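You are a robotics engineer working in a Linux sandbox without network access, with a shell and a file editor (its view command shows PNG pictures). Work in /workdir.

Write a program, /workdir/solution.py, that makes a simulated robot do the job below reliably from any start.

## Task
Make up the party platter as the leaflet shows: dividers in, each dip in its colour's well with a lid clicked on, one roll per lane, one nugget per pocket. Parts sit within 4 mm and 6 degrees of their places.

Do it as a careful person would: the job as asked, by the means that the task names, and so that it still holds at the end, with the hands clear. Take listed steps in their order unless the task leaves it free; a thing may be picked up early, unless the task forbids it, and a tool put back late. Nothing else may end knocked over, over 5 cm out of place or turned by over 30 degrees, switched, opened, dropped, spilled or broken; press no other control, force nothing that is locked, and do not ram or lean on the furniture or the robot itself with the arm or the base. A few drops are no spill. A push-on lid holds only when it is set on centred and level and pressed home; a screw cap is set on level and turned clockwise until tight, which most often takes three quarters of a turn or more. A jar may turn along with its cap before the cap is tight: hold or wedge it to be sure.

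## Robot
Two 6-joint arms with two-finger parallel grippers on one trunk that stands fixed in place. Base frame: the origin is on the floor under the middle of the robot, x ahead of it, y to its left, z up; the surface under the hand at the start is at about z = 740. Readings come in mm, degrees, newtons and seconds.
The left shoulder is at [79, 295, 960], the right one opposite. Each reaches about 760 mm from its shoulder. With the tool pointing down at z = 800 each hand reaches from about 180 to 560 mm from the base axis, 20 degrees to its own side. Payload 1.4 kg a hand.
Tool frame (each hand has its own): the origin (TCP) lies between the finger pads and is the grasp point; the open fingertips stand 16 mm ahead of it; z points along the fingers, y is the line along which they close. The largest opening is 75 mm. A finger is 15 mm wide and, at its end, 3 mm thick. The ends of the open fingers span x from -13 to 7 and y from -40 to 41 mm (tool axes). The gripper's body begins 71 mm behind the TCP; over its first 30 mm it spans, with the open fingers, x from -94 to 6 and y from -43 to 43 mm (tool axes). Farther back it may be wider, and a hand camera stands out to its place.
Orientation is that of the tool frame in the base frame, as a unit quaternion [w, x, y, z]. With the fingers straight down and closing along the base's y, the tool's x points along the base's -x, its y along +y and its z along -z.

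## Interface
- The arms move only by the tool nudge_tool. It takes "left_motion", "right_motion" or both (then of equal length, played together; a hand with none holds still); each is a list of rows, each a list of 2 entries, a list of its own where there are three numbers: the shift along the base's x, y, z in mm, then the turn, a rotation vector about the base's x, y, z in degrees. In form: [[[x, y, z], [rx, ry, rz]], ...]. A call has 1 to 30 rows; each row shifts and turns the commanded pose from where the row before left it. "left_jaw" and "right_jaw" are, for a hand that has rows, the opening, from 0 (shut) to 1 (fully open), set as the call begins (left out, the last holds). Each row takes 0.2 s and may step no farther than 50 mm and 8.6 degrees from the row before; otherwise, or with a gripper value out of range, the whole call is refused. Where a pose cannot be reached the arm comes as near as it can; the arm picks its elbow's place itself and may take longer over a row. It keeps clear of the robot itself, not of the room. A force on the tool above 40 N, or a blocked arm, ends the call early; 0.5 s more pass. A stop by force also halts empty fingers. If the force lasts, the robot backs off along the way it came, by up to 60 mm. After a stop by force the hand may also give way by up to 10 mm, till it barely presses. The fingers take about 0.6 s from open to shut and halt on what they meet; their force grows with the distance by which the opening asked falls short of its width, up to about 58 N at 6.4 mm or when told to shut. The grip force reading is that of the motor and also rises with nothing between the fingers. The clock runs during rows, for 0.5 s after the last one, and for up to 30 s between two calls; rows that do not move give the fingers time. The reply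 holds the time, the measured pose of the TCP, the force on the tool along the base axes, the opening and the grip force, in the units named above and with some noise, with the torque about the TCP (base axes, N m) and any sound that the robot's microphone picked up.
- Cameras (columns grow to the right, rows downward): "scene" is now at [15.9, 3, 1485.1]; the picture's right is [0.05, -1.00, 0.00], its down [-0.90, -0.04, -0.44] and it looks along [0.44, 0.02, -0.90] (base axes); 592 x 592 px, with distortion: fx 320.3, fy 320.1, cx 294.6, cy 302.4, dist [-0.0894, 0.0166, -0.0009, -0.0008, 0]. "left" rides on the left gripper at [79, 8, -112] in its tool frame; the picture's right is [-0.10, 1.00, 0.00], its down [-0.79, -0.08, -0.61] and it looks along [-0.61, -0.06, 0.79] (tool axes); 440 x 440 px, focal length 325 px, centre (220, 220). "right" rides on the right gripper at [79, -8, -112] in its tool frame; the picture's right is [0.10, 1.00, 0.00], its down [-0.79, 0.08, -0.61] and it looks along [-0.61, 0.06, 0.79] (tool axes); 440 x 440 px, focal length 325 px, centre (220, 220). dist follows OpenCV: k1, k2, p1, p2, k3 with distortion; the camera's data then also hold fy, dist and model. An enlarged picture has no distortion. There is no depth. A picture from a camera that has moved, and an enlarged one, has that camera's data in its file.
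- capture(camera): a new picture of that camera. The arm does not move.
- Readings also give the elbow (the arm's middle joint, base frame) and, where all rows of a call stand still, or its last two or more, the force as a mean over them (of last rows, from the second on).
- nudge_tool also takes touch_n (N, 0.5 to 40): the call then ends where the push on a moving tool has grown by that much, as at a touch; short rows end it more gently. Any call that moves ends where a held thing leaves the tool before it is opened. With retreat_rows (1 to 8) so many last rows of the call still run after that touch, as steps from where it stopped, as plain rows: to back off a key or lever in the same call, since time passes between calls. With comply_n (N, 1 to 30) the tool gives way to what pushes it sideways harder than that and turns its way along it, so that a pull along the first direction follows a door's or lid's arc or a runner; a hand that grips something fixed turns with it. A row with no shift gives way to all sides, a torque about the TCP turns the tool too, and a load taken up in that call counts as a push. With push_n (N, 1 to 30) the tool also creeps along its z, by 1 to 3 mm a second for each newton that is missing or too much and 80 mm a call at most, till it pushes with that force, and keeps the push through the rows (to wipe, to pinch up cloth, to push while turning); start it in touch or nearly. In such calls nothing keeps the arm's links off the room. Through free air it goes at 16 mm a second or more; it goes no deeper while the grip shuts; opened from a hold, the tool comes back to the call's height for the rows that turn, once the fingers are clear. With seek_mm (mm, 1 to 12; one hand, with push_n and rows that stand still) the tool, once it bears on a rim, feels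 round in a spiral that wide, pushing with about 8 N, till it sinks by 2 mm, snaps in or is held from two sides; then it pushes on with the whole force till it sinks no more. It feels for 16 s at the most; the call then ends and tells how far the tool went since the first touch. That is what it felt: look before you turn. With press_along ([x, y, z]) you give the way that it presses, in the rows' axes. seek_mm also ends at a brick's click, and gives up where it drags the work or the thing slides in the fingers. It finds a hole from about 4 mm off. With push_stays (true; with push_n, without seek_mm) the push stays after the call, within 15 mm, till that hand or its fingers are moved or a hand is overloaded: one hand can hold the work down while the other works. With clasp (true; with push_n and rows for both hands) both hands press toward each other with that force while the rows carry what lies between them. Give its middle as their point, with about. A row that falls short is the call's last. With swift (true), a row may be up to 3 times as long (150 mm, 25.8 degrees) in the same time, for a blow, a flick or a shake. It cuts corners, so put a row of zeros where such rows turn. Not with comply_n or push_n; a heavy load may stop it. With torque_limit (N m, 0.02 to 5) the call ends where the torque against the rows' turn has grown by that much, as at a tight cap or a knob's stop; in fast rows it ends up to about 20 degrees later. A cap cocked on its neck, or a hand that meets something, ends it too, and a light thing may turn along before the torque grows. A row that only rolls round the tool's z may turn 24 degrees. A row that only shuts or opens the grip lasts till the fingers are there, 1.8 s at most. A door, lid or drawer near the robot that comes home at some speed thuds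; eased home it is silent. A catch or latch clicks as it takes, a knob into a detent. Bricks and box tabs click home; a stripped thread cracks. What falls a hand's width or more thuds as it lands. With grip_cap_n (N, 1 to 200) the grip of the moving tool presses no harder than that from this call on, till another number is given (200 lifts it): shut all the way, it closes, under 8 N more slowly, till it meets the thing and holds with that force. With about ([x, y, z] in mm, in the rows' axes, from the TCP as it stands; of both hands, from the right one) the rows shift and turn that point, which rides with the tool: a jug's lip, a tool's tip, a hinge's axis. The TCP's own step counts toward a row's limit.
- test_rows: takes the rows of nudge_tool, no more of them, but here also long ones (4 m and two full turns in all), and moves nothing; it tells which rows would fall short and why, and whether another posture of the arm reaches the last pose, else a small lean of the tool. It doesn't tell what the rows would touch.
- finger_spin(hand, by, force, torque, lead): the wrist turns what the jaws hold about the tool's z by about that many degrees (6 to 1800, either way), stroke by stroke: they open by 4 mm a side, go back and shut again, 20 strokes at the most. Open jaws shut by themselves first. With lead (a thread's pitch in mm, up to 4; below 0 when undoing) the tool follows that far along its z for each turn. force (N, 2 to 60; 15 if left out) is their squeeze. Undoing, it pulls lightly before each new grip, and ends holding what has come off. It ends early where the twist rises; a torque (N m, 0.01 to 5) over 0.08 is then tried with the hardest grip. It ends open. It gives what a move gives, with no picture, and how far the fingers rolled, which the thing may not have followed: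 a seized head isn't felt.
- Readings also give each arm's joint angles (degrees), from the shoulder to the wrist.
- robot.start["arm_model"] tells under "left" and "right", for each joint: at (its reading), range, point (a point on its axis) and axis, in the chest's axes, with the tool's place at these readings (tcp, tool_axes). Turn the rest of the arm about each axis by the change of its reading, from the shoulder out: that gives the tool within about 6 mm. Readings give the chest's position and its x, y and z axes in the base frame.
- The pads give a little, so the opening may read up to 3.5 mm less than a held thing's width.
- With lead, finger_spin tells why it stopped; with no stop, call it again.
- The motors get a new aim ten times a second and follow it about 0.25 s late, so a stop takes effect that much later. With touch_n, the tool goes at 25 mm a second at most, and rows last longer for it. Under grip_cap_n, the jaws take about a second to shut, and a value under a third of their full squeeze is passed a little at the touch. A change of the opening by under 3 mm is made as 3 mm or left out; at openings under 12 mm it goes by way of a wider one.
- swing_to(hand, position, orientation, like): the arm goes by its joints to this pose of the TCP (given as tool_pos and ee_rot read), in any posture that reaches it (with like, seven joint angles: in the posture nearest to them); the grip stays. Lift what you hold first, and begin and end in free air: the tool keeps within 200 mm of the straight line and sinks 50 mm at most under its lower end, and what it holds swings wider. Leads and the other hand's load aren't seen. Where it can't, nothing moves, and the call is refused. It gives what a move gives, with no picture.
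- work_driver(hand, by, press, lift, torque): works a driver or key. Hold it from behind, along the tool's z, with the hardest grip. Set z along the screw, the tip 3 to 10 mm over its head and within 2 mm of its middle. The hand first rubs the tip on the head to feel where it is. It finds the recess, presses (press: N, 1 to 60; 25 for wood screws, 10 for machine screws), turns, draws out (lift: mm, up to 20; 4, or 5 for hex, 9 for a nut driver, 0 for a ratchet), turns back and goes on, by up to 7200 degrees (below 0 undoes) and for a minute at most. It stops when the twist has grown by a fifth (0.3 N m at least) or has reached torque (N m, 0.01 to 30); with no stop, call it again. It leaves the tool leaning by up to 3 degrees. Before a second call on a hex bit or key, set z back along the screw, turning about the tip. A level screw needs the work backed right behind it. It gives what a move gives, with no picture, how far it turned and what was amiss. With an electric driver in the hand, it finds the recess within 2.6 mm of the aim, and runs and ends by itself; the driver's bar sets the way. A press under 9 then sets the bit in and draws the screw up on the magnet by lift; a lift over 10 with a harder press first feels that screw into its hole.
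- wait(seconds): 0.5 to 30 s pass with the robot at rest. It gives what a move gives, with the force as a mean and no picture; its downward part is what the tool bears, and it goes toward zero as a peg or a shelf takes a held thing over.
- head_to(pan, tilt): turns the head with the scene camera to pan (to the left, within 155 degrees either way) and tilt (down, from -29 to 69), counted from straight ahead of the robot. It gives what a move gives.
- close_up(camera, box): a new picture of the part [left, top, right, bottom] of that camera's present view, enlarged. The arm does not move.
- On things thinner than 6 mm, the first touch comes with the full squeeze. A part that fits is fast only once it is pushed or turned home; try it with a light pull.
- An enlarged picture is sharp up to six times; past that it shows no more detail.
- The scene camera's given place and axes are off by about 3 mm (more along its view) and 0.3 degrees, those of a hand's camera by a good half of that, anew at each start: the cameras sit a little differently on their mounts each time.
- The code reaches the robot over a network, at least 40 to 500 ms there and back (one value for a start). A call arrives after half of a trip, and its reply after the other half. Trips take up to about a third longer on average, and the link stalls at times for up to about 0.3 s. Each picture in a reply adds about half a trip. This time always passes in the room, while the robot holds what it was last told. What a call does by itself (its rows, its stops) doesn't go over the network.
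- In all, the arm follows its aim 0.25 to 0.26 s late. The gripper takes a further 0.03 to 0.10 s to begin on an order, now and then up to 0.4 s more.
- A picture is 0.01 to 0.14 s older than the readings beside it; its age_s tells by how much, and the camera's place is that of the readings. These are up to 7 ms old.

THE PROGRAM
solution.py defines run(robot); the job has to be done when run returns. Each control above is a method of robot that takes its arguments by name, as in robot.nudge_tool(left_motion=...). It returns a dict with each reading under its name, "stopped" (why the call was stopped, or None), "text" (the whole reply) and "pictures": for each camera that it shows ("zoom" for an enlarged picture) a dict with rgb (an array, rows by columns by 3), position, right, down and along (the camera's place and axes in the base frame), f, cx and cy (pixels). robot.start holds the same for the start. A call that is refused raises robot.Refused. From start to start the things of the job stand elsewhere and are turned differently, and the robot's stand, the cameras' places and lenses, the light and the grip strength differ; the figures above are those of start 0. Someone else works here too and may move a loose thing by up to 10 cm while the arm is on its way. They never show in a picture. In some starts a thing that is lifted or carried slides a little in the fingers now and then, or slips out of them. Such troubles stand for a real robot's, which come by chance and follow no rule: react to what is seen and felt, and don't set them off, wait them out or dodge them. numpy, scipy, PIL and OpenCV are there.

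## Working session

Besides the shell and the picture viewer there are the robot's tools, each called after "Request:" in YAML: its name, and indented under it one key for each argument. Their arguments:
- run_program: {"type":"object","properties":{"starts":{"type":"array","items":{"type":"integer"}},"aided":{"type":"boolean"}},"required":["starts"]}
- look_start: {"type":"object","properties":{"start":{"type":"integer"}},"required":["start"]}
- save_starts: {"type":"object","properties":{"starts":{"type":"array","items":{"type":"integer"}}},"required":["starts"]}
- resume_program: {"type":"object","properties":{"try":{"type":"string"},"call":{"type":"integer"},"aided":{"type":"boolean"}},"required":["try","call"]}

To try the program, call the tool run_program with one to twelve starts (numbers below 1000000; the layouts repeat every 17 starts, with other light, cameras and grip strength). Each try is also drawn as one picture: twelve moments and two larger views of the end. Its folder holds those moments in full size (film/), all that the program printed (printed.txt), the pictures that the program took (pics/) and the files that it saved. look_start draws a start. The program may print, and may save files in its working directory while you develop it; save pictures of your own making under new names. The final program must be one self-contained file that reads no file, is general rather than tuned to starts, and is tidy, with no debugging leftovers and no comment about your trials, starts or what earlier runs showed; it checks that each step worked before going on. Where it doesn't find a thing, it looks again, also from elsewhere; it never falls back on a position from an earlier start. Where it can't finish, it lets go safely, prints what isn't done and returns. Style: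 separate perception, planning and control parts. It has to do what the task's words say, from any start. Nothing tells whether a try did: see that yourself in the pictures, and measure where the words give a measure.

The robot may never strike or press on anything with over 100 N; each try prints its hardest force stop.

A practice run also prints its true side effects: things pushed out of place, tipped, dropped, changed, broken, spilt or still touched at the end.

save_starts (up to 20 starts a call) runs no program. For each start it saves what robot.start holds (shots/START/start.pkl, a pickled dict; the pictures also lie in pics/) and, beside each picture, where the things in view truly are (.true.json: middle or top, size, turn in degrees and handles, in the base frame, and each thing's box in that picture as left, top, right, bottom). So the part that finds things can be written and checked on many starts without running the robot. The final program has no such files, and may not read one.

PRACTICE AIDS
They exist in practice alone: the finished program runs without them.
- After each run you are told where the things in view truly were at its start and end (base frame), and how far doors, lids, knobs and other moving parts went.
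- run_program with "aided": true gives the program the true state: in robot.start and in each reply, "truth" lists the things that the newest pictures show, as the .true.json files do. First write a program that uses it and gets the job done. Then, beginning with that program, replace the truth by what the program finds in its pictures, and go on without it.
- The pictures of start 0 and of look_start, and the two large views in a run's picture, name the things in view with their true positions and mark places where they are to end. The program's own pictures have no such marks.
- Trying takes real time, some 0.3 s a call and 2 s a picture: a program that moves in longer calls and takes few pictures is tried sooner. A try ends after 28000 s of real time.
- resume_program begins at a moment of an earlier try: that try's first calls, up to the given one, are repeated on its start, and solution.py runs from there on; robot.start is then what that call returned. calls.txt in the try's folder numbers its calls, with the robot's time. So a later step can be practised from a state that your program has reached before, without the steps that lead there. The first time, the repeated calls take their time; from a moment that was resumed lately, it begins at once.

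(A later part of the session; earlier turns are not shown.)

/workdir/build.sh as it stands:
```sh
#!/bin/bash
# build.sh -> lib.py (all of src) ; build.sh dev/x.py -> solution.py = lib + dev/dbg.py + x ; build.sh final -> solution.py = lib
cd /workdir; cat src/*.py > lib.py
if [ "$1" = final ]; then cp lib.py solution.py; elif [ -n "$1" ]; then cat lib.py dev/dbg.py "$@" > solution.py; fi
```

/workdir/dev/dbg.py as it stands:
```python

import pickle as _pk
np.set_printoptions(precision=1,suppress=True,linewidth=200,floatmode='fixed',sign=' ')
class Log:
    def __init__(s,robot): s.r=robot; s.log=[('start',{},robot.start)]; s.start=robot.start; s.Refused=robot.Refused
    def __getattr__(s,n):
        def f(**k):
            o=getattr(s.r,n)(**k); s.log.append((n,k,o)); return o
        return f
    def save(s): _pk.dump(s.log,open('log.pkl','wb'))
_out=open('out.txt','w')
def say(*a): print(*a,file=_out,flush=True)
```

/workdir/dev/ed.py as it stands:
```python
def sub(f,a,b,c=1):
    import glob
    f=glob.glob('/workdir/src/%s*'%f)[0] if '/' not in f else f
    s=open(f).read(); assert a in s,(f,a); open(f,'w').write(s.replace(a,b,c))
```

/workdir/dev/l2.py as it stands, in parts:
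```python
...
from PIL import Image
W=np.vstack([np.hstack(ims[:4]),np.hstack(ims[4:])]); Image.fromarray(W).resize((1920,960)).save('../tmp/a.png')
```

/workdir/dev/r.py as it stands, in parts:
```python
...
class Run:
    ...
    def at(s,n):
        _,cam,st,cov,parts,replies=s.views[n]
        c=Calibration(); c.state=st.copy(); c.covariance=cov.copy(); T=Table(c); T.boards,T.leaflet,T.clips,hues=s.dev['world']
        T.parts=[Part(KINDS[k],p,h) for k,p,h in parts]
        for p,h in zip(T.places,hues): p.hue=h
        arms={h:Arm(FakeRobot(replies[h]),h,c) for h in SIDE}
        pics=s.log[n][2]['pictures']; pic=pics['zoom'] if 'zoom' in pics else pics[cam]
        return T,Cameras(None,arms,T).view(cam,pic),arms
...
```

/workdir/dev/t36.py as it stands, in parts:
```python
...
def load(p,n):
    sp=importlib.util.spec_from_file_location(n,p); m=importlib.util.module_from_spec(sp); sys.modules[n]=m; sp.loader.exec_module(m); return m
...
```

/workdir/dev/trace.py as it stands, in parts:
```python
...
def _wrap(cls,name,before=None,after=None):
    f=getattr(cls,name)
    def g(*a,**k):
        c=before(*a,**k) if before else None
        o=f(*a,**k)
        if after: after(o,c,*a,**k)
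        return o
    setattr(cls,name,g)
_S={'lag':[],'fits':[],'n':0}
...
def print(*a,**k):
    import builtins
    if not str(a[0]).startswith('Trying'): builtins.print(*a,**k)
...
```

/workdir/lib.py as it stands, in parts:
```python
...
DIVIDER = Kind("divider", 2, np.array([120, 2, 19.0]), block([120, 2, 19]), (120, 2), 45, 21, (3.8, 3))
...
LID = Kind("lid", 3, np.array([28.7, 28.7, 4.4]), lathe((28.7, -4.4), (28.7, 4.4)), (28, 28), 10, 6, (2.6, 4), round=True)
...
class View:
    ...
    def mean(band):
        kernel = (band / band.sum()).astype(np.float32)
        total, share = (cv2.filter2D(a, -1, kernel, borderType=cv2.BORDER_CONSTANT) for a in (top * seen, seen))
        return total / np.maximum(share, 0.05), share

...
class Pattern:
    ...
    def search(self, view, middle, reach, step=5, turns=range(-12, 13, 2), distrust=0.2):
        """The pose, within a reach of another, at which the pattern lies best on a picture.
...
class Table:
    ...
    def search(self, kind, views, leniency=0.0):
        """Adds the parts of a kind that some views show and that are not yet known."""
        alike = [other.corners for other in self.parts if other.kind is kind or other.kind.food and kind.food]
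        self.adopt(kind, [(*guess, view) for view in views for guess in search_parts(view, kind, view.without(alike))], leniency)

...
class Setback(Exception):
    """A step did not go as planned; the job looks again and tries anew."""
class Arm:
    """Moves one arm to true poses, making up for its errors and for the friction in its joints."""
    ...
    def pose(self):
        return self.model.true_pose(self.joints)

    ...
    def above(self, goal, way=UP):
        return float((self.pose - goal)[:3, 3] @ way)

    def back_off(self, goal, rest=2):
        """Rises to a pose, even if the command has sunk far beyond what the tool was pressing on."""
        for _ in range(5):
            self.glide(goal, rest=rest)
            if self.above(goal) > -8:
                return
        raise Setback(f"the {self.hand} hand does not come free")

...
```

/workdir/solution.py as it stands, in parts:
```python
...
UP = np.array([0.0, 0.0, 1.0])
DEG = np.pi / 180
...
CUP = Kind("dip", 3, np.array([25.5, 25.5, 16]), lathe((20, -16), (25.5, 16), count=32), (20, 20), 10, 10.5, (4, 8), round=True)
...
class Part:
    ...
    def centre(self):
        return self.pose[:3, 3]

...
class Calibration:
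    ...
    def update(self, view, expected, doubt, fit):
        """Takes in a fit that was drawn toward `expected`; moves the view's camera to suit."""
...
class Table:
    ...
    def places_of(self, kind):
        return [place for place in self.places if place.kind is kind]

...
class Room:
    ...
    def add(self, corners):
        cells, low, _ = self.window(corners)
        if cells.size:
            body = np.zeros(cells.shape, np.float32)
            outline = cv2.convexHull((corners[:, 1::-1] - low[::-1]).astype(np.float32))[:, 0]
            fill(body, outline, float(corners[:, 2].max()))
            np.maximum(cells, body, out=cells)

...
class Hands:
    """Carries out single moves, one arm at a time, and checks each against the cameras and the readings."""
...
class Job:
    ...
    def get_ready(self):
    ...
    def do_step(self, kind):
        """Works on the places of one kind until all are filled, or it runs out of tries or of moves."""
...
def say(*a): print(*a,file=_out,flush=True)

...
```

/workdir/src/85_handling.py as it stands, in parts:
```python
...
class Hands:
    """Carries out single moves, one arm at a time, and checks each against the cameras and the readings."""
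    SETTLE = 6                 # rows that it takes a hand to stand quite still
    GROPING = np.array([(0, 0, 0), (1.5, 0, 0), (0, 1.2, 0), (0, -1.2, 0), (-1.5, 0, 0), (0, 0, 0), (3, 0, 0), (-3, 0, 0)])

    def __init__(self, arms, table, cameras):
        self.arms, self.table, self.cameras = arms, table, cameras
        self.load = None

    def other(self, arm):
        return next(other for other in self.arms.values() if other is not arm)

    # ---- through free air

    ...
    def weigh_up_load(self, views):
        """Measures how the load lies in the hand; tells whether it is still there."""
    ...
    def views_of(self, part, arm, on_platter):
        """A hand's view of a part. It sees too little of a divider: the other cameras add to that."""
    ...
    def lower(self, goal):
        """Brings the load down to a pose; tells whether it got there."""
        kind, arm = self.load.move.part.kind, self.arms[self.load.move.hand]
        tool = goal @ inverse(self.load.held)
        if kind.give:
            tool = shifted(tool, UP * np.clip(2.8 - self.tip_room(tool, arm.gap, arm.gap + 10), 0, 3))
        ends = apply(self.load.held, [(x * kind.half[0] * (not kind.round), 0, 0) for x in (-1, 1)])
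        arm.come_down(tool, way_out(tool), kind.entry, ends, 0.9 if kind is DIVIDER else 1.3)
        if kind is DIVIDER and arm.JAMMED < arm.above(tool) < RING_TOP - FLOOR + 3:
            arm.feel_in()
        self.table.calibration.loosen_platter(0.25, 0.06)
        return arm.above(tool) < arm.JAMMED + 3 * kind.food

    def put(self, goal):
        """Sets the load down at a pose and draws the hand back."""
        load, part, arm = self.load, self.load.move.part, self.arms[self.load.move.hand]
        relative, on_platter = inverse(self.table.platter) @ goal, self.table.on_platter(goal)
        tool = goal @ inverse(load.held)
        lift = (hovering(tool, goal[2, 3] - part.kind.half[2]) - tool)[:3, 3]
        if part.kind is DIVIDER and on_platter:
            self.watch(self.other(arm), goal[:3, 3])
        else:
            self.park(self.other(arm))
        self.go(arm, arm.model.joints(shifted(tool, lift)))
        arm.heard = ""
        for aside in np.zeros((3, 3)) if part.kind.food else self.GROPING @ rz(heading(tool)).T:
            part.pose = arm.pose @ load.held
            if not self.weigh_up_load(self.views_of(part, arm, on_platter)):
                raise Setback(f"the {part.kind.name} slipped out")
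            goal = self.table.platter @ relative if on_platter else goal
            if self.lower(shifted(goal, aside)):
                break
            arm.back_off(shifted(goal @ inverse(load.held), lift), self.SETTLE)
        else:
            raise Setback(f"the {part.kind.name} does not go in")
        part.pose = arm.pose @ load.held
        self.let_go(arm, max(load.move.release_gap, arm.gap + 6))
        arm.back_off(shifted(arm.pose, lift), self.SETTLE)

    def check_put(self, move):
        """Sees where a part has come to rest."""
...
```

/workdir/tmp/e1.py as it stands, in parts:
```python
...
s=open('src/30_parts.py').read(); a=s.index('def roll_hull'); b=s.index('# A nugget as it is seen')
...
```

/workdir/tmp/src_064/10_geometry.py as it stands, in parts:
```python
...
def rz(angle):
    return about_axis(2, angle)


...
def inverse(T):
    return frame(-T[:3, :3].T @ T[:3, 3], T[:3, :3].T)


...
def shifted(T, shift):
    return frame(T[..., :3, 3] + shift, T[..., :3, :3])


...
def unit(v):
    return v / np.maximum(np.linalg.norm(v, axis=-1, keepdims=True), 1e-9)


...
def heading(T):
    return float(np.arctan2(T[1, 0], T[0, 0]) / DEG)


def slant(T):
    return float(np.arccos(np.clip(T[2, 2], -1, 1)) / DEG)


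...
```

```bash
cd /workdir; cp -r src tmp/src_071; python3 - <<'E'
import sys; sys.path[:0]=['dev']
from ed import *
sub('85','''        """Brings the load down to a pose; tells whether it got there."""''','''        """Brings the load down to a pose; tells how far above that it stays."""''')
sub('85','''        return arm.above(tool) < arm.JAMMED + 3 * kind.food

''','''        return arm.above(tool)

    def line_up(self, goal):
        """Looks at the load over its goal; gives the goal as it then seems."""
        part, arm = self.load.move.part, self.arms[self.load.move.hand]
        relative, on_platter = inverse(self.table.platter) @ goal, self.table.on_platter(goal)
        part.pose = arm.pose @ self.load.held
        if not self.weigh_up_load(self.views_of(part, arm, on_platter)):
            raise Setback(f"the {part.kind.name} slipped out")
        return self.table.platter @ relative if on_platter else goal

    def gropings(self, part, tool):
        """For each try at putting a part in: how far beside its goal, and how far above that it may stay.

        A lid that has tipped up on a cup's lip moves toward its raised side.
        """
        facing = rz(heading(tool))
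        pattern = list(self.GROPING @ facing.T)
        if part.kind is not LID:
            yield from [(np.zeros(3), Arm.JAMMED + 3)] * 3 if part.kind.food else [(aside, Arm.JAMMED) for aside in pattern]
            return
        middle = facing @ self.LID_AIM
        for attempt in range(len(pattern)):
            tipped = attempt and slant(part.pose) > 1.8
            if tipped:
                middle = middle - 1.2 * unit(part.pose[:3, 2] * [1, 1, 0])
            yield middle if tipped else middle + pattern.pop(0), Arm.JAMMED / 2 if attempt < 4 else Arm.JAMMED

''')
sub('85','''        relative, on_platter = inverse(self.table.platter) @ goal, self.table.on_platter(goal)
        tool = goal @ inverse(load.held)
''','''        tool = goal @ inverse(load.held)
''')
sub('85','''        if part.kind is DIVIDER and on_platter:
            self.watch''','''        if part.kind is DIVIDER and self.table.on_platter(goal):
            self.watch''')
sub('85','''        for aside in np.zeros((3, 3)) if part.kind.food else self.GROPING @ rz(heading(tool)).T:
            part.pose = arm.pose @ load.held
            if not self.weigh_up_load(self.views_of(part, arm, on_platter)):
                raise Setback(f"the {part.kind.name} slipped out")
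            goal = self.table.platter @ relative if on_platter else goal
            if self.lower(shifted(goal, aside)):
                break
            arm.back_off(shifted(goal @ inverse(load.held), lift), self.SETTLE)
        else:
''','''        goal = self.line_up(goal)
        for aside, slack in self.gropings(part, tool):
            if self.lower(shifted(goal, aside)) < slack:
                break
            arm.back_off(shifted(goal @ inverse(load.held), lift), self.SETTLE)
            goal = self.line_up(goal)
        else:
''')
sub('85','''(-3, 0, 0)])
''','''(-3, 0, 0)])
    LID_AIM = np.array([0.7, 0, 0])    # seen at a slant past a lid, a cup lies a little nearer than it seems
''')
E
grep -n "def slant" -A4 src/10_geometry.py; grep -n "def heading" -A4 src/10_geometry.py; sed -n '/def lower/,/def check_put/p' src/85_handling.py
```

```text
110:def slant(T):
111-    return float(np.arccos(np.clip(T[2, 2], -1, 1)) / DEG)
112-
113-
114-def circle(count):
106:def heading(T):
107-    return float(np.arctan2(T[1, 0], T[0, 0]) / DEG)
108-
109-
110-def slant(T):
    def lower(self, goal):
        """Brings the load down to a pose; tells how far above that it stays."""
        kind, arm = self.load.move.part.kind, self.arms[self.load.move.hand]
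        tool = goal @ inverse(self.load.held)
        if kind.give:
            tool = shifted(tool, UP * np.clip(2.8 - self.tip_room(tool, arm.gap, arm.gap + 10), 0, 3))
        ends = apply(self.load.held, [(x * kind.half[0] * (not kind.round), 0, 0) for x in (-1, 1)])
        arm.come_down(tool, way_out(tool), kind.entry, ends, 0.9 if kind is DIVIDER else 1.3)
        if kind is DIVIDER and arm.JAMMED < arm.above(tool) < RING_TOP - FLOOR + 3:
            arm.feel_in()
        self.table.calibration.loosen_platter(0.25, 0.06)
        return arm.above(tool)

    def line_up(self, goal):
        """Looks at the load over its goal; gives the goal as it then seems."""
        part, arm = self.load.move.part, self.arms[self.load.move.hand]
        relative, on_platter = inverse(self.table.platter) @ goal, self.table.on_platter(goal)
        part.pose = arm.pose @ self.load.held
        if not self.weigh_up_load(self.views_of(part, arm, on_platter)):
            raise Setback(f"the {part.kind.name} slipped out")
        return self.table.platter @ relative if on_platter else goal

    def gropings(self, part, tool):
        """For each try at putting a part in: how far beside its goal, and how far above that it may stay.

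        A lid that has tipped up on a cup's lip moves toward its raised side.
        """
        facing = rz(heading(tool))
        pattern = list(self.GROPING @ facing.T)
        if part.kind is not LID:
            yield from [(np.zeros(3), Arm.JAMMED + 3)] * 3 if part.kind.food else [(aside, Arm.JAMMED) for aside in pattern]
            return
        middle = facing @ self.LID_AIM
        for attempt in range(len(pattern)):
            tipped = attempt and slant(part.pose) > 1.8
            if tipped:
                middle = middle - 1.2 * unit(part.pose[:3, 2] * [1, 1, 0])
            yield middle if tipped else middle + pattern.pop(0), Arm.JAMMED / 2 if attempt < 4 else Arm.JAMMED

    def put(self, goal):
        """Sets the load down at a pose and draws the hand back."""
        load, part, arm = self.load, self.load.move.part, self.arms[self.load.move.hand]
        tool = goal @ inverse(load.held)
        lift = (hovering(tool, goal[2, 3] - part.kind.half[2]) - tool)[:3, 3]
        if part.kind is DIVIDER and self.table.on_platter(goal):
            self.watch(self.other(arm), goal[:3, 3])
        else:
            self.park(self.other(arm))
        self.go(arm, arm.model.joints(shifted(tool, lift)))
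        arm.heard = ""
        goal = self.line_up(goal)
        for aside, slack in self.gropings(part, tool):
            if self.lower(shifted(goal, aside)) < slack:
                break
            arm.back_off(shifted(goal @ inverse(load.held), lift), self.SETTLE)
            goal = self.line_up(goal)
        else:
            raise Setback(f"the {part.kind.name} does not go in")
        part.pose = arm.pose @ load.held
        self.let_go(arm, max(load.move.release_gap, arm.gap + 6))
        arm.back_off(shifted(arm.pose, lift), self.SETTLE)

    def check_put(self, move):
```

```bash
cd /workdir; python3 - <<'E'
import sys; sys.path[:0]=['dev']
from ed import *
sub('85','''            if self.lower(shifted(goal, aside)) < slack:''','''            if self.lower(shifted(goal, aside)) < slack or arm.clicked:''')
E
cat > dev/x21.py <<'E'

_rng=np.random.default_rng(1)
_gr=Hands.gropings
def _gropings(s,part,tool):
    if part.kind is not LID or not s.load.move.place:
        yield from _gr(s,part,tool); return
    arm=s.arms[s.load.move.hand]; facing=rz(heading(tool))
    rng=np.random.default_rng(int(abs(part.centre[0])*100))
    for x in rng.permutation([-2.0,-1.3,-0.6,1.3,2.0,2.7])[:4]:
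        yield facing@[x,0,0]+UP*0.8,-99
        say('  SCAN %.1f above %.1f lean %s tilt %.0f'%(x,_S['last']+0.8,(-part.pose[:3,2]@facing)[:2]/DEG,np.degrees(np.arccos(-tool[2,2]))))
    s.LID_AIM=np.array([0.7+rng.choice([-3,3]),0,0]); say('  AIM',s.LID_AIM)
    for a,sl in _gr(s,part,tool):
        say('  try',a@facing,sl); yield a,sl
Hands.gropings=_gropings
_wrap(Hands,'lower',None,lambda o,c,s,g:_S.update(last=o))
def _work(s):
    s.get_ready()
    for k in (DIVIDER,CUP,LID): s.do_step(k); s.steps_behind.add(k)
Job.work=_work
def _rp2(s):
    T=s.table; print('lids',[(pl.clicked,pl.tries) for pl in T.places_of(LID)])
Job.report=_rp2
E
./build.sh dev/trace.py dev/x21.py; python3 -c "import ast;ast.parse(open('solution.py').read())"
```

```text
(no output)
```

Request:
run_program:
  starts: [1033,1034,1038,319,314,344,1039,1040]

```text
start 1033: the program ran to its end; ended at 1145 s after 588 calls; force stops 0; side effects: none; picture: runs/072_start1033/film.png
truly, at the start (base frame, mm): party platter middle [417.0, 22.0, 755.0], turned -89.0 degrees; platter divider middle [394.0, -362.0, 767.0], turned -90.0 degrees; platter divider middle [394.0, -408.0, 767.0], turned -90.0 degrees; golden spring roll middle [225.0, 450.0, 760.0], turned -84.0 degrees; golden spring roll middle [291.0, 421.0, 760.0], turned -91.0 degrees; golden spring roll middle [349.0, 416.0, 760.0], turned -88.0 degrees; golden spring roll middle [407.0, 423.0, 760.0], turned -92.0 degrees; golden spring roll middle [465.0, 418.0, 760.0], turned -87.0 degrees; golden spring roll middle [570.0, 486.0, 752.0], turned 106.0 degrees; golden nugget middle [217.0, 322.0, 759.0], turned 99.0 degrees; golden nugget middle [289.0, 271.0, 759.0], turned 15.0 degrees; golden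 nugget middle [351.0, 285.0, 759.0], turned 93.0 degrees; golden nugget middle [409.0, 294.0, 759.0], turned -86.0 degrees; golden nugget middle [600.0, 341.0, 751.0], turned 116.0 degrees; chilli dip cup middle [383.0, -208.0, 764.0], turned -90.0 degrees; mustard dip cup middle [483.0, -272.0, 764.0], turned 19.0 degrees
truly, at the end (base frame, mm): party platter middle [417.0, 22.0, 755.0], turned -89.0 degrees; platter divider middle [418.0, -20.0, 765.0], turned -89.0 degrees; platter divider middle [416.0, 64.0, 765.0], turned -89.0 degrees; golden spring roll middle [225.0, 450.0, 760.0], turned -84.0 degrees; golden spring roll middle [291.0, 421.0, 760.0], turned -91.0 degrees; golden spring roll middle [349.0, 416.0, 760.0], turned -88.0 degrees; golden spring roll middle [407.0, 423.0, 760.0], turned -92.0 degrees; golden spring roll middle [465.0, 418.0, 760.0], turned -87.0 degrees; golden spring roll middle [570.0, 486.0, 752.0], turned 106.0 degrees; golden nugget middle [217.0, 322.0, 759.0], turned 99.0 degrees; golden nugget middle [289.0, 271.0, 759.0], turned 15.0 degrees; golden nugget middle [351.0, 285.0, 759.0], turned 93.0 degrees; golden nugget middle [409.0, 294.0, 759.0], turned -86.0 degrees; golden nugget middle [600.0, 341.0, 751.0], turned 116.0 degrees; golden nugget middle [526.0, 388.0, 759.0], turned -91.0 degrees; chilli dip cup middle [339.0, 20.0, 762.0], turned -89.0 degrees
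lids [(True, 2), (True, 1), (True, 1)]

start 1034: the program ran to its end; ended at 1342 s after 506 calls; force stops 0; side effects: none; picture: runs/072_start1034/film.png
truly, at the start (base frame, mm): party platter middle [352.0, 108.0, 755.0], turned -85.0 degrees; platter divider middle [345.0, -293.0, 767.0], turned -90.0 degrees; platter divider middle [345.0, -339.0, 767.0], turned -90.0 degrees; golden spring roll middle [192.0, 492.0, 760.0], turned -85.0 degrees; golden spring roll middle [250.0, 500.0, 760.0], turned -90.0 degrees; golden spring roll middle [308.0, 496.0, 760.0], turned -87.0 degrees; golden spring roll middle [366.0, 503.0, 760.0], turned -91.0 degrees; golden spring roll middle [424.0, 499.0, 760.0], turned -86.0 degrees; golden spring roll middle [482.0, 507.0, 760.0], turned -89.0 degrees; golden nugget middle [178.0, 354.0, 759.0], turned -97.0 degrees; golden nugget middle [254.0, 371.0, 759.0], turned -94.0 degrees; golden nugget middle [312.0, 365.0, 759.0], turned 94.0 degrees; golden nugget middle [370.0, 374.0, 759.0], turned -85.0 degrees; golden nugget middle [428.0, 342.0, 759.0], turned -101.0 degrees; golden nugget middle [579.0, 420.0, 751.0], turned 125.0 degrees; chilli dip cup middle [352.0, -155.0, 764.0], turned 84.0 degrees
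truly, at the end (base frame, mm): party platter middle [352.0, 108.0, 755.0], turned -85.0 degrees; platter divider middle [356.0, 66.0, 765.0], turned -85.0 degrees; platter divider middle [348.0, 150.0, 765.0], turned -85.0 degrees; golden spring roll middle [192.0, 492.0, 760.0], turned -85.0 degrees; golden spring roll middle [250.0, 500.0, 760.0], turned -90.0 degrees; golden spring roll middle [308.0, 496.0, 760.0], turned -87.0 degrees; golden spring roll middle [366.0, 503.0, 760.0], turned -91.0 degrees; golden spring roll middle [424.0, 499.0, 760.0], turned -86.0 degrees; golden spring roll middle [482.0, 507.0, 760.0], turned -89.0 degrees; golden nugget middle [178.0, 354.0, 759.0], turned -97.0 degrees; golden nugget middle [254.0, 371.0, 759.0], turned -94.0 degrees; golden nugget middle [312.0, 365.0, 759.0], turned 94.0 degrees; golden nugget middle [370.0, 374.0, 759.0], turned -85.0 degrees; golden nugget middle [428.0, 342.0, 759.0], turned -101.0 degrees; golden nugget middle [579.0, 420.0, 751.0], turned 125.0 degrees; chilli dip cup middle [274.0, 100.0, 762.0], turned 84.0 degrees
lids [(False, 0), (True, 1), (True, 1)]

start 1038: the program ran to its end; ended at 908 s after 459 calls; force stops 0; side effects: none; picture: runs/072_start1038/film.png
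truly, at the start (base frame, mm): party platter middle [409.0, -13.0, 755.0], turned -90.0 degrees; platter divider middle [445.0, -393.0, 767.0], turned -90.0 degrees; platter divider middle [445.0, -439.0, 767.0], turned -90.0 degrees; golden spring roll middle [294.0, 422.0, 760.0], turned 90.0 degrees; golden spring roll middle [342.0, 377.0, 760.0], turned -91.0 degrees; golden spring roll middle [400.0, 372.0, 760.0], turned -88.0 degrees; golden spring roll middle [458.0, 380.0, 760.0], turned -92.0 degrees; golden spring roll middle [516.0, 375.0, 760.0], turned -87.0 degrees; golden spring roll middle [595.0, 431.0, 760.0], turned 0.0 degrees; golden nugget middle [287.0, 238.0, 759.0], turned -84.0 degrees; golden nugget middle [401.0, 244.0, 759.0], turned -124.0 degrees; golden nugget middle [584.0, 375.0, 759.0], turned 2.0 degrees; golden nugget middle [461.0, 251.0, 759.0], turned -86.0 degrees; golden nugget middle [548.0, 245.0, 759.0], turned 143.0 degrees; golden nugget middle [753.0, 226.0, 751.0], turned 60.0 degrees; chilli dip cup middle [477.0, -246.0, 764.0], turned -152.0 degrees
truly, at the end (base frame, mm): party platter middle [409.0, -13.0, 755.0], turned -90.0 degrees; platter divider middle [408.0, -56.0, 765.0], turned -90.0 degrees; platter divider middle [408.0, 29.0, 765.0], turned -90.0 degrees; golden spring roll middle [294.0, 422.0, 760.0], turned 90.0 degrees; golden spring roll middle [342.0, 377.0, 760.0], turned -91.0 degrees; golden spring roll middle [400.0, 372.0, 760.0], turned -88.0 degrees; golden spring roll middle [458.0, 380.0, 760.0], turned -92.0 degrees; golden spring roll middle [516.0, 375.0, 760.0], turned -87.0 degrees; golden spring roll middle [595.0, 431.0, 760.0], turned 0.0 degrees; golden nugget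 middle [287.0, 238.0, 759.0], turned -84.0 degrees; golden nugget middle [401.0, 244.0, 759.0], turned -124.0 degrees; golden nugget middle [584.0, 375.0, 759.0], turned 2.0 degrees; golden nugget middle [461.0, 251.0, 759.0], turned -86.0 degrees; golden nugget middle [548.0, 245.0, 759.0], turned 143.0 degrees; golden nugget middle [753.0, 226.0, 751.0], turned 60.0 degrees; chilli dip cup middle [331.0, -14.0, 762.0], turned -153.0 degrees
lids [(True, 1), (True, 1), (True, 1)]

start 319: the program ran to its end; ended at 968 s after 428 calls; force stops 0; side effects: none; picture: runs/072_start319/film.png
truly, at the start (base frame, mm): party platter middle [417.0, 22.0, 755.0], turned -89.0 degrees; platter divider middle [394.0, -361.0, 767.0], turned -90.0 degrees; platter divider middle [394.0, -407.0, 767.0], turned -90.0 degrees; golden spring roll middle [225.0, 450.0, 760.0], turned -84.0 degrees; golden spring roll middle [291.0, 421.0, 760.0], turned -91.0 degrees; golden spring roll middle [349.0, 416.0, 760.0], turned -88.0 degrees; golden spring roll middle [407.0, 423.0, 760.0], turned -92.0 degrees; golden spring roll middle [465.0, 418.0, 760.0], turned -87.0 degrees; golden spring roll middle [570.0, 487.0, 752.0], turned 106.0 degrees; golden nugget middle [217.0, 322.0, 759.0], turned 99.0 degrees; golden nugget middle [289.0, 271.0, 759.0], turned 15.0 degrees; golden nugget middle [351.0, 285.0, 759.0], turned 93.0 degrees; golden nugget middle [409.0, 294.0, 759.0], turned -86.0 degrees; golden nugget middle [600.0, 342.0, 751.0], turned 116.0 degrees; golden nugget middle [526.0, 389.0, 759.0], turned -91.0 degrees; chilli dip cup middle [383.0, -207.0, 764.0], turned -90.0 degrees
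truly, at the end (base frame, mm): party platter middle [417.0, 22.0, 755.0], turned -89.0 degrees; platter divider middle [416.0, 64.0, 765.0], turned -89.0 degrees; platter divider middle [418.0, -20.0, 765.0], turned -89.0 degrees; golden spring roll middle [225.0, 450.0, 760.0], turned -84.0 degrees; golden spring roll middle [291.0, 421.0, 760.0], turned -91.0 degrees; golden spring roll middle [349.0, 416.0, 760.0], turned -88.0 degrees; golden spring roll middle [407.0, 423.0, 760.0], turned -92.0 degrees; golden spring roll middle [465.0, 418.0, 760.0], turned -87.0 degrees; golden spring roll middle [570.0, 487.0, 752.0], turned 106.0 degrees; golden nugget middle [217.0, 322.0, 759.0], turned 99.0 degrees; golden nugget middle [289.0, 271.0, 759.0], turned 15.0 degrees; golden nugget middle [351.0, 285.0, 759.0], turned 93.0 degrees; golden nugget middle [409.0, 294.0, 759.0], turned -86.0 degrees; golden nugget middle [600.0, 342.0, 751.0], turned 116.0 degrees; golden nugget middle [526.0, 389.0, 759.0], turned -91.0 degrees; chilli dip cup middle [340.0, 20.0, 762.0], turned -89.0 degrees
lids [(True, 1), (True, 1), (True, 1)]

start 314: the program ran to its end; ended at 1002 s after 512 calls; force stops 0; side effects: none; picture: runs/072_start314/film.png
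truly, at the start (base frame, mm): party platter middle [400.0, 34.0, 755.0], turned -90.0 degrees; platter divider middle [395.0, -343.0, 767.0], turned -90.0 degrees; platter divider middle [395.0, -389.0, 767.0], turned -90.0 degrees; golden spring roll middle [250.0, 401.0, 760.0], turned -87.0 degrees; golden spring roll middle [308.0, 407.0, 760.0], turned -92.0 degrees; golden spring roll middle [366.0, 401.0, 760.0], turned -89.0 degrees; golden spring roll middle [375.0, 492.0, 753.0], turned 0.0 degrees; golden spring roll middle [493.0, 469.0, 760.0], turned 85.0 degrees; golden spring roll middle [582.0, 425.0, 753.0], turned -90.0 degrees; golden nugget middle [250.0, 270.0, 759.0], turned -85.0 degrees; golden nugget middle [308.0, 278.0, 759.0], turned -96.0 degrees; golden nugget middle [366.0, 270.0, 759.0], turned 92.0 degrees; golden nugget middle [429.0, 381.0, 759.0], turned 159.0 degrees; golden nugget middle [633.0, 299.0, 751.0], turned -97.0 degrees; golden nugget middle [562.0, 306.0, 759.0], turned 83.0 degrees; chilli dip cup middle [385.0, -189.0, 764.0], turned -90.0 degrees
truly, at the end (base frame, mm): party platter middle [400.0, 34.0, 755.0], turned -90.0 degrees; platter divider middle [400.0, 76.0, 765.0], turned -90.0 degrees; platter divider middle [400.0, -8.0, 765.0], turned -90.0 degrees; golden spring roll middle [250.0, 401.0, 760.0], turned -87.0 degrees; golden spring roll middle [308.0, 407.0, 760.0], turned -92.0 degrees; golden spring roll middle [366.0, 401.0, 760.0], turned -89.0 degrees; golden spring roll middle [375.0, 492.0, 753.0], turned 0.0 degrees; golden spring roll middle [493.0, 469.0, 760.0], turned 85.0 degrees; golden spring roll middle [582.0, 425.0, 753.0], turned -90.0 degrees; golden nugget middle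 [250.0, 270.0, 759.0], turned -85.0 degrees; golden nugget middle [308.0, 278.0, 759.0], turned -96.0 degrees; golden nugget middle [366.0, 270.0, 759.0], turned 92.0 degrees; golden nugget middle [429.0, 381.0, 759.0], turned 159.0 degrees; golden nugget middle [633.0, 299.0, 751.0], turned -97.0 degrees; golden nugget middle [562.0, 306.0, 759.0], turned 83.0 degrees; chilli dip cup middle [322.0, 33.0, 762.0], turned -89.0 degrees
lids [(True, 1), (True, 1), (True, 1)]

start 344: the program ran to its end; ended at 894 s after 432 calls; force stops 0; side effects: none; picture: runs/072_start344/film.png
truly, at the start (base frame, mm): party platter middle [317.0, 20.0, 755.0], turned -88.0 degrees; platter divider middle [339.0, -377.0, 767.0], turned -89.0 degrees; platter divider middle [340.0, -423.0, 767.0], turned -89.0 degrees; golden spring roll middle [189.0, 436.0, 760.0], turned -85.0 degrees; golden spring roll middle [246.0, 444.0, 760.0], turned -90.0 degrees; golden spring roll middle [305.0, 440.0, 760.0], turned -87.0 degrees; golden spring roll middle [362.0, 448.0, 760.0], turned -91.0 degrees; golden spring roll middle [421.0, 443.0, 760.0], turned -86.0 degrees; golden spring roll middle [531.0, 478.0, 756.0], turned 137.0 degrees; golden nugget middle [193.0, 305.0, 759.0], turned -83.0 degrees; golden nugget middle [251.0, 315.0, 759.0], turned -94.0 degrees; golden nugget middle [309.0, 309.0, 759.0], turned 94.0 degrees; golden nugget middle [367.0, 319.0, 759.0], turned -85.0 degrees; golden nugget middle [425.0, 313.0, 759.0], turned 88.0 degrees; golden nugget middle [479.0, 354.0, 759.0], turned 97.0 degrees; chilli dip cup middle [327.0, -223.0, 764.0], turned -89.0 degrees
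truly, at the end (base frame, mm): party platter middle [317.0, 20.0, 755.0], turned -88.0 degrees; platter divider middle [315.0, 62.0, 765.0], turned -88.0 degrees; platter divider middle [318.0, -22.0, 765.0], turned -88.0 degrees; golden spring roll middle [189.0, 436.0, 760.0], turned -85.0 degrees; golden spring roll middle [246.0, 444.0, 760.0], turned -90.0 degrees; golden spring roll middle [305.0, 440.0, 760.0], turned -87.0 degrees; golden spring roll middle [362.0, 448.0, 760.0], turned -91.0 degrees; golden spring roll middle [421.0, 443.0, 760.0], turned -86.0 degrees; golden spring roll middle [531.0, 478.0, 756.0], turned 137.0 degrees; golden nugget middle [193.0, 305.0, 759.0], turned -83.0 degrees; golden nugget middle [251.0, 315.0, 759.0], turned -94.0 degrees; golden nugget middle [309.0, 309.0, 759.0], turned 94.0 degrees; golden nugget middle [367.0, 319.0, 759.0], turned -85.0 degrees; golden nugget middle [425.0, 313.0, 759.0], turned 88.0 degrees; golden nugget middle [479.0, 354.0, 759.0], turned 97.0 degrees; chilli dip cup middle [239.0, 16.0, 762.0], turned -86.0 degrees
lids [(True, 1), (True, 1), (True, 1)]

start 1039: the program ran to its end; ended at 916 s after 459 calls; force stops 0; side effects: none; picture: runs/072_start1039/film.png
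truly, at the start (base frame, mm): party platter middle [350.0, 34.0, 755.0], turned -90.0 degrees; platter divider middle [345.0, -343.0, 767.0], turned -90.0 degrees; platter divider middle [345.0, -389.0, 767.0], turned -90.0 degrees; golden spring roll middle [200.0, 401.0, 760.0], turned -87.0 degrees; golden spring roll middle [258.0, 407.0, 760.0], turned -92.0 degrees; golden spring roll middle [316.0, 401.0, 760.0], turned -89.0 degrees; golden spring roll middle [374.0, 407.0, 760.0], turned -93.0 degrees; golden spring roll middle [434.0, 466.0, 760.0], turned -78.0 degrees; golden spring roll middle [494.0, 471.0, 760.0], turned -86.0 degrees; golden nugget middle [200.0, 270.0, 759.0], turned -85.0 degrees; golden nugget middle [258.0, 278.0, 759.0], turned -96.0 degrees; golden nugget middle [316.0, 270.0, 759.0], turned 92.0 degrees; golden nugget middle [374.0, 278.0, 759.0], turned -87.0 degrees; golden nugget middle [462.0, 269.0, 759.0], turned 19.0 degrees; golden nugget middle [628.0, 313.0, 751.0], turned 85.0 degrees; chilli dip cup middle [335.0, -189.0, 764.0], turned -90.0 degrees
truly, at the end (base frame, mm): party platter middle [350.0, 34.0, 755.0], turned -90.0 degrees; platter divider middle [349.0, 76.0, 765.0], turned -90.0 degrees; platter divider middle [349.0, -8.0, 765.0], turned -90.0 degrees; golden spring roll middle [200.0, 401.0, 760.0], turned -87.0 degrees; golden spring roll middle [258.0, 407.0, 760.0], turned -92.0 degrees; golden spring roll middle [316.0, 401.0, 760.0], turned -89.0 degrees; golden spring roll middle [374.0, 407.0, 760.0], turned -93.0 degrees; golden spring roll middle [434.0, 466.0, 760.0], turned -78.0 degrees; golden spring roll middle [494.0, 471.0, 760.0], turned -86.0 degrees; golden nugget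 middle [200.0, 270.0, 759.0], turned -85.0 degrees; golden nugget middle [258.0, 278.0, 759.0], turned -96.0 degrees; golden nugget middle [316.0, 270.0, 759.0], turned 92.0 degrees; golden nugget middle [374.0, 278.0, 759.0], turned -87.0 degrees; golden nugget middle [462.0, 269.0, 759.0], turned 19.0 degrees; golden nugget middle [628.0, 313.0, 751.0], turned 85.0 degrees; chilli dip cup middle [272.0, 34.0, 762.0], turned -89.0 degrees
lids [(True, 1), (True, 1), (True, 1)]

start 1040: the program ran to its end; ended at 886 s after 469 calls; force stops 0; side effects: none; picture: runs/072_start1040/film.png
truly, at the start (base frame, mm): party platter middle [365.0, -75.0, 755.0], turned -91.0 degrees; platter divider middle [327.0, -462.0, 767.0], turned -91.0 degrees; platter divider middle [326.0, -508.0, 767.0], turned -91.0 degrees; golden spring roll middle [200.0, 301.0, 760.0], turned -87.0 degrees; golden spring roll middle [258.0, 307.0, 760.0], turned -92.0 degrees; golden spring roll middle [316.0, 301.0, 760.0], turned -89.0 degrees; golden spring roll middle [374.0, 307.0, 760.0], turned -93.0 degrees; golden spring roll middle [432.0, 301.0, 760.0], turned -88.0 degrees; golden spring roll middle [490.0, 307.0, 760.0], turned -91.0 degrees; golden nugget middle [200.0, 170.0, 759.0], turned -85.0 degrees; golden nugget middle [258.0, 178.0, 759.0], turned -96.0 degrees; golden nugget middle [316.0, 170.0, 759.0], turned 92.0 degrees; golden nugget middle [388.0, 147.0, 759.0], turned -63.0 degrees; golden nugget middle [617.0, 183.0, 751.0], turned 11.0 degrees; golden nugget middle [479.0, 198.0, 759.0], turned 156.0 degrees; chilli dip cup middle [353.0, -317.0, 764.0], turned -93.0 degrees
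truly, at the end (base frame, mm): party platter middle [365.0, -75.0, 755.0], turned -91.0 degrees; platter divider middle [365.0, -33.0, 765.0], turned -91.0 degrees; platter divider middle [364.0, -117.0, 765.0], turned -91.0 degrees; golden spring roll middle [200.0, 301.0, 760.0], turned -87.0 degrees; golden spring roll middle [258.0, 307.0, 760.0], turned -92.0 degrees; golden spring roll middle [316.0, 301.0, 760.0], turned -89.0 degrees; golden spring roll middle [374.0, 307.0, 760.0], turned -93.0 degrees; golden spring roll middle [432.0, 301.0, 760.0], turned -88.0 degrees; golden spring roll middle [490.0, 307.0, 760.0], turned -91.0 degrees; golden nugget middle [200.0, 170.0, 759.0], turned -85.0 degrees; golden nugget middle [258.0, 178.0, 759.0], turned -96.0 degrees; golden nugget middle [316.0, 170.0, 759.0], turned 92.0 degrees; golden nugget middle [388.0, 147.0, 759.0], turned -63.0 degrees; golden nugget middle [617.0, 183.0, 751.0], turned 11.0 degrees; golden nugget middle [479.0, 198.0, 759.0], turned 156.0 degrees; chilli dip cup middle [287.0, -75.0, 762.0], turned -95.0 degrees
lids [(True, 1), (True, 1), (True, 1)]
```

```bash
cd /workdir; python3 - <<'E'
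import glob,re,collections,numpy as np
D=collections.defaultdict(list)
for f in sorted(glob.glob('runs/072_*/out.txt')):
    s=f.split('/')[1][9:]+': '
    for l in open(f):
        m=re.search(r'SCAN (\S+) above (\S+)',l)
        if m: D[float(m.group(1))].append(float(m.group(2)))
        m=re.search(r'AIM \[ *(\S+)',l)
        if m: s+=' || '
        m=re.search(r'try \[(.*?)\]',l)
        if m: s+='(%s)'%','.join(m.group(1).replace('-',' -').split()[:2])
    print(s)
for k in sorted(D): print(k,len(D[k]),(np.array(D[k])>3).mean().round(2),np.sort(D[k]))
E
sed -n 1,60p runs/072_start1034/out.txt | cut -c1-180
```

```text
1033:  || (-2.3,0.0)(-1.1,-0.3)(0.4,-0.3)(-1.1,0.9)(-0.1,-0.9) || (3.7,-0.0) || (3.7,-0.0)(5.2,-0.0)(2.5,-0.3) || (-2.3,-0.0)(-1.1,-0.3)(-0.0,-0.8)
1034:  || (-2.3,0.0)(-0.8,0.0)
1038:  || (3.7,0.0)(5.2,-0.0)(2.5,-0.2) || (-2.3,-0.0)(-0.8,0.0) || (-2.3,-0.0)(-1.1,-0.2)(0.1,-0.2)
1039:  || (-2.3,-0.0) || (-2.3,0.0)(-0.8,0.0) || (3.7,-0.0)(5.2,0.0)(2.5,0.0)(2.5,1.2)
1040:  || (-2.3,0.0) || (3.7,-0.0) || (3.7,-0.0)(5.2,-0.0)(3.7,1.2)(3.7,-1.2)(2.2,-0.0)
314:  || (3.7,-0.0)(5.2,-0.0)(2.5,0.3) || (-2.3,0.0)(-1.1,-0.1) || (-2.3,0.0)(-0.8,-0.0)
319:  || (-2.3,0.0) || (-2.3,0.0) || (3.7,-0.0)
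344:  || (-2.3,0.0) || (-2.3,-0.0)(-0.8,0.0) || (-2.3,0.0)
-2.0 13 0.69 [-0.5  0.2  0.8  0.8  4.2  4.3  4.6  4.7  5.2  5.2  5.3  5.4  5.6]
-1.3 15 0.2 [-0.6 -0.5 -0.1  0.   0.   0.3  0.5  0.7  0.7  0.7  1.3  1.3  3.9  4.5
  5.2]
-0.6 16 0.25 [-0.5 -0.3 -0.3  0.5  0.9  1.   1.3  1.4  1.6  1.8  2.   2.2  4.   4.5
  5.5  6. ]
1.3 21 0.05 [-1.1 -0.7 -0.4 -0.2  0.1  0.1  0.6  0.6  0.7  0.8  0.9  1.1  1.2  1.2
  1.3  1.3  1.5  1.6  1.8  2.2  5.2]
2.0 14 0.36 [0.1 0.6 0.7 0.7 0.7 0.7 1.1 1.5 1.9 4.4 4.5 4.7 4.8 5.1]
2.7 16 0.31 [-1.4 -0.7 -0.5 -0.2  0.2  0.2  0.6  0.9  1.1  1.2  1.2  3.6  5.   5.5
  5.7  5.9]
#34 survey [2, 2, 3, 5, 5]
ready [2, 3, 3, 6, 6] platter [ 353.7  108.9    5.0] offsets [ 2.1 -2.1 -0.7] [ 1.2  0.5  1.6]
#61 t182 MOVE r divider(348,-338)->(349,151) c0.5 y0 t30 l0 a-2 g4/19/14
  seen #63 [ 0.2 -0.7 -0.0 -0.0  0.0 -0.2] (31, 31) 
  down #71 8 miss [ 0.3 -0.3 -0.8 -0.1  0.2  0.1] 
  shut 3.0 47.5
  held #79 [ 4.4 -0.7  0.7  0.2 -0.6 -0.1] ('divider', 38, 44) platter (78, 78) 
  down #88 9 miss [ 0.2 -0.3  0.2 -0.1 -0.1 -0.0] 
  put #93 (54, 55) [ 0.3 -0.5 -0.0] [ 0.8  0.3] 
#93 t260 MOVE r divider(335,-292)->(357,65) c0.0 y0 t15 l0 a-1 g4/19/14
  seen #96 [ 9.4 -1.1  0.0  0.0 -0.0 -0.2] (33, 33) 
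  down #104 8 miss [-0.5 -0.9  0.2 -0.1  0.1  0.0] 
  shut 3.0 56.2
  held #111 [-1.2 -1.2  1.3  0.0  0.1  0.4] ('divider', 37, 49) platter (213, 213) 
  down #122 11 miss [ 0.3 -0.4 -0.8  0.1 -0.1 -0.1] 
  put #127 (60, 64) [ 0.2  0.2 -0.1] [ 0.3  0.1] 
  gone #133 [('dip', array([ 244.2,   89.1,  778.2]))]
#133 survey [2, 3, 3, 6, 6]
#133 t348 MOVE l dip(241,-137)->(431,115) c0.1 y30 t0 l0 a0 g50/65/59
  seen #136 [-0.2 -0.0  0.1 -0.2 -2.4  0.0] (88, 88) 
  down #144 8 miss [-0.3  0.9  1.1 -0.0  0.2  0.0] 
  shut 50.0 8.3
#147 SETBACK the left arm was stopped: stopped in row 9 (left hand): the held thing left the tool; the commanded pose is now the measured one (88, 88)
  held #149 [ 2.8  6.3 10.7 13.8 -5.6  3.1] ('dip', 37, 89) platter (427, 431) 
#154 survey [2, 2, 3, 6, 6]
#156 look right [ 195.0 -159.1  755.0] True
#156 t408 MOVE l dip(303,-91)->(431,115) c0.2 y-90 t-5 l0 a0 g51/66/60
#160 SETBACK the dip is not where it was (19, 79)
#165 survey [2, 2, 3, 6, 6]
#167 look right [ 195.0 -159.1  755.0] True
#167 t443 MOVE l dip(309,-101)->(431,115) c0.4 y-90 t0 l0 a0 g51/66/60
  sight #171 left False (12, 12) [ 0.0  0.0  0.0]
#171 SETBACK the dip is not where it was (14, 66)
#176 survey [2, 2, 3, 6, 6]
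#178 look right [ 195.0 -159.1  755.0] True
#178 t477 MOVE l dip(303,-91)->(431,115) c0.5 y-105 t10 l0 a0 g50/65/59
  sight #182 left False (12, 19) [ 0.0  0.0  0.0]
#182 SETBACK the dip is not where it was (19, 78)
#187 survey [2, 2, 3, 6, 6]
#189 look right [ 195.0 -159.1  755.0] True
#189 t512 MOVE l dip(304,-93)->(431,115) c0.2 y-120 t0 l0 a0 g50/65/59
  sight #193 left False (15, 18) [ 0.0  0.0  0.0]
#193 SETBACK the dip is not where it was (22, 77)
#198 survey [2, 2, 3, 6, 6]
#200 look right [ 195.0 -159.1  755.0] True
#202 look right [ 195.0 -299.1  755.0] True
#204 look right [ 640.0 -159.1  755.0] True
#206 look right [ 640.0 -299.1  755.0] True
#209 look left [ 420.0  512.9  755.0] True
#212 look right [ 420.0 -159.1  755.0] True
#212 t588 MOVE l dip(308,-103)->(431,115) c0.2 y-105 t-5 l0 a0 g50/65/59
  sight #216 left False (8, 12) [ 0.0  0.0  0.0]
#216 SETBACK the dip is not where it was (2, 55)
#221 survey [2, 2, 3, 6, 6]
#223 look right [ 195.0 -159.1  755.0] True
#225 look right [ 195.0 -299.1  755.0] True
#227 look right [ 640.0 -159.1  755.0] True
#229 look right [ 640.0 -299.1  755.0] True
#232 look left [ 420.0  512.9  755.0] True
#235 look right [ 420.0 -159.1  755.0] True
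```

```bash
cd /workdir; sed -n 60,100p runs/072_start1034/out.txt | grep -v look | cut -c1-160; cd dev; cat > l4.py <<'E'
from r import *
from PIL import Image
R=Run('072_start1034'); ims=[]
for n in (149,152,159,164,170,181,192,215):
    n=min(k for k in R.views if k>=n); T,v,arms=R.at(n)
    im=np.ascontiguousarray(v.rgb.astype(np.uint8)); im=cv2.resize(im,(480,480)); cv2.putText(im,'%d %s'%(n,v.camera),(5,25),0,.8,(255,255,0),2); ims.append(im)
Image.fromarray(np.vstack([np.hstack(ims[:4]),np.hstack(ims[4:])])).save('../tmp/a.png')
E
python3 l4.py
```

```text
#235 t661 MOVE l dip(305,-88)->(431,115) c0.5 y-75 t5 l0 a0 g50/65/59
#239 SETBACK the dip is not where it was (20, 82)
#244 survey [2, 2, 3, 6, 6]
#258 t734 MOVE l dip(305,-88)->(431,115) c0.2 y-75 t5 l0 a0 g50/65/59
#262 SETBACK the dip is not where it was (14, 76)
#267 survey [2, 2, 3, 6, 6]
#281 t813 MOVE r dip(305,-84)->(350,-300)* c0.8 y90 t-15 l0 a0 g51/66/60
  seen #283 [ -0.4   2.7   1.6   2.0   0.7 -29.6] (64, 79) 
#283 t821 MOVE r dip(305,-82)->(325,-300)* c3.0 y90 t-25 l0 a0 g51/60/60
  seen #285 [  4.2  -2.3  -1.6  20.1  33.2 171.1] (76, 78) 
#285 t829 MOVE r dip(536,-191)->(353,108) c1.5 y-45 t25 l0 a0 g51/66/60
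  seen #287 [ 1.5 -2.0 -1.4  1.5  3.1  0.2] (60, 60) 
  down #295 8 miss [-0.7  0.6 -0.2  0.0  0.1  0.1] 
  shut 49.6 9.6
  held #299 [ 0.4  0.3  1.0 -1.7 -1.5  0.3] ('dip', 103, 127) platter (189, 193) 
  down #306 7 miss [-0.1 -0.2  0.0  0.2 -0.0 -0.2] 
  put #309 (95, 118) [-0.8 -0.7  0.4] [ 1.1  1.2] 
#309 t887 MOVE r dip(352,-154)->(275,101) c0.2 y120 t10 l0 a0 g50/65/59
  seen #311 [ 0.3 -1.0 -0.2 -2.0 -1.7 -0.0] (69, 80) 
  down #319 8 miss [-0.1 -1.1  0.2 -0.0  0.1 -0.1] 
  shut 50.0 10.6
  held #323 [ 0.9 -0.3  0.4 -0.0  0.5 -0.1] ('dip', 109, 118) platter (99, 103) 
  down #330 7 miss [ 0.3  0.1 -0.4 -0.3 -0.0  0.0] 
  put #333 (78, 90) [ 0.1 -0.1  0.7] [ 0.7  1.0] 
#333 t945 MOVE r dip(303,-83)->(325,-300)* c0.7 y90 t-15 l0 a0 g51/66/60
  seen #335 [   0.1    0.4    0.9    8.4   26.3  145.0] (53, 72) 
#335 SETBACK no dip is found that can be put in (53, 72)
#339 survey [2, 3, 3, 6, 6]
```

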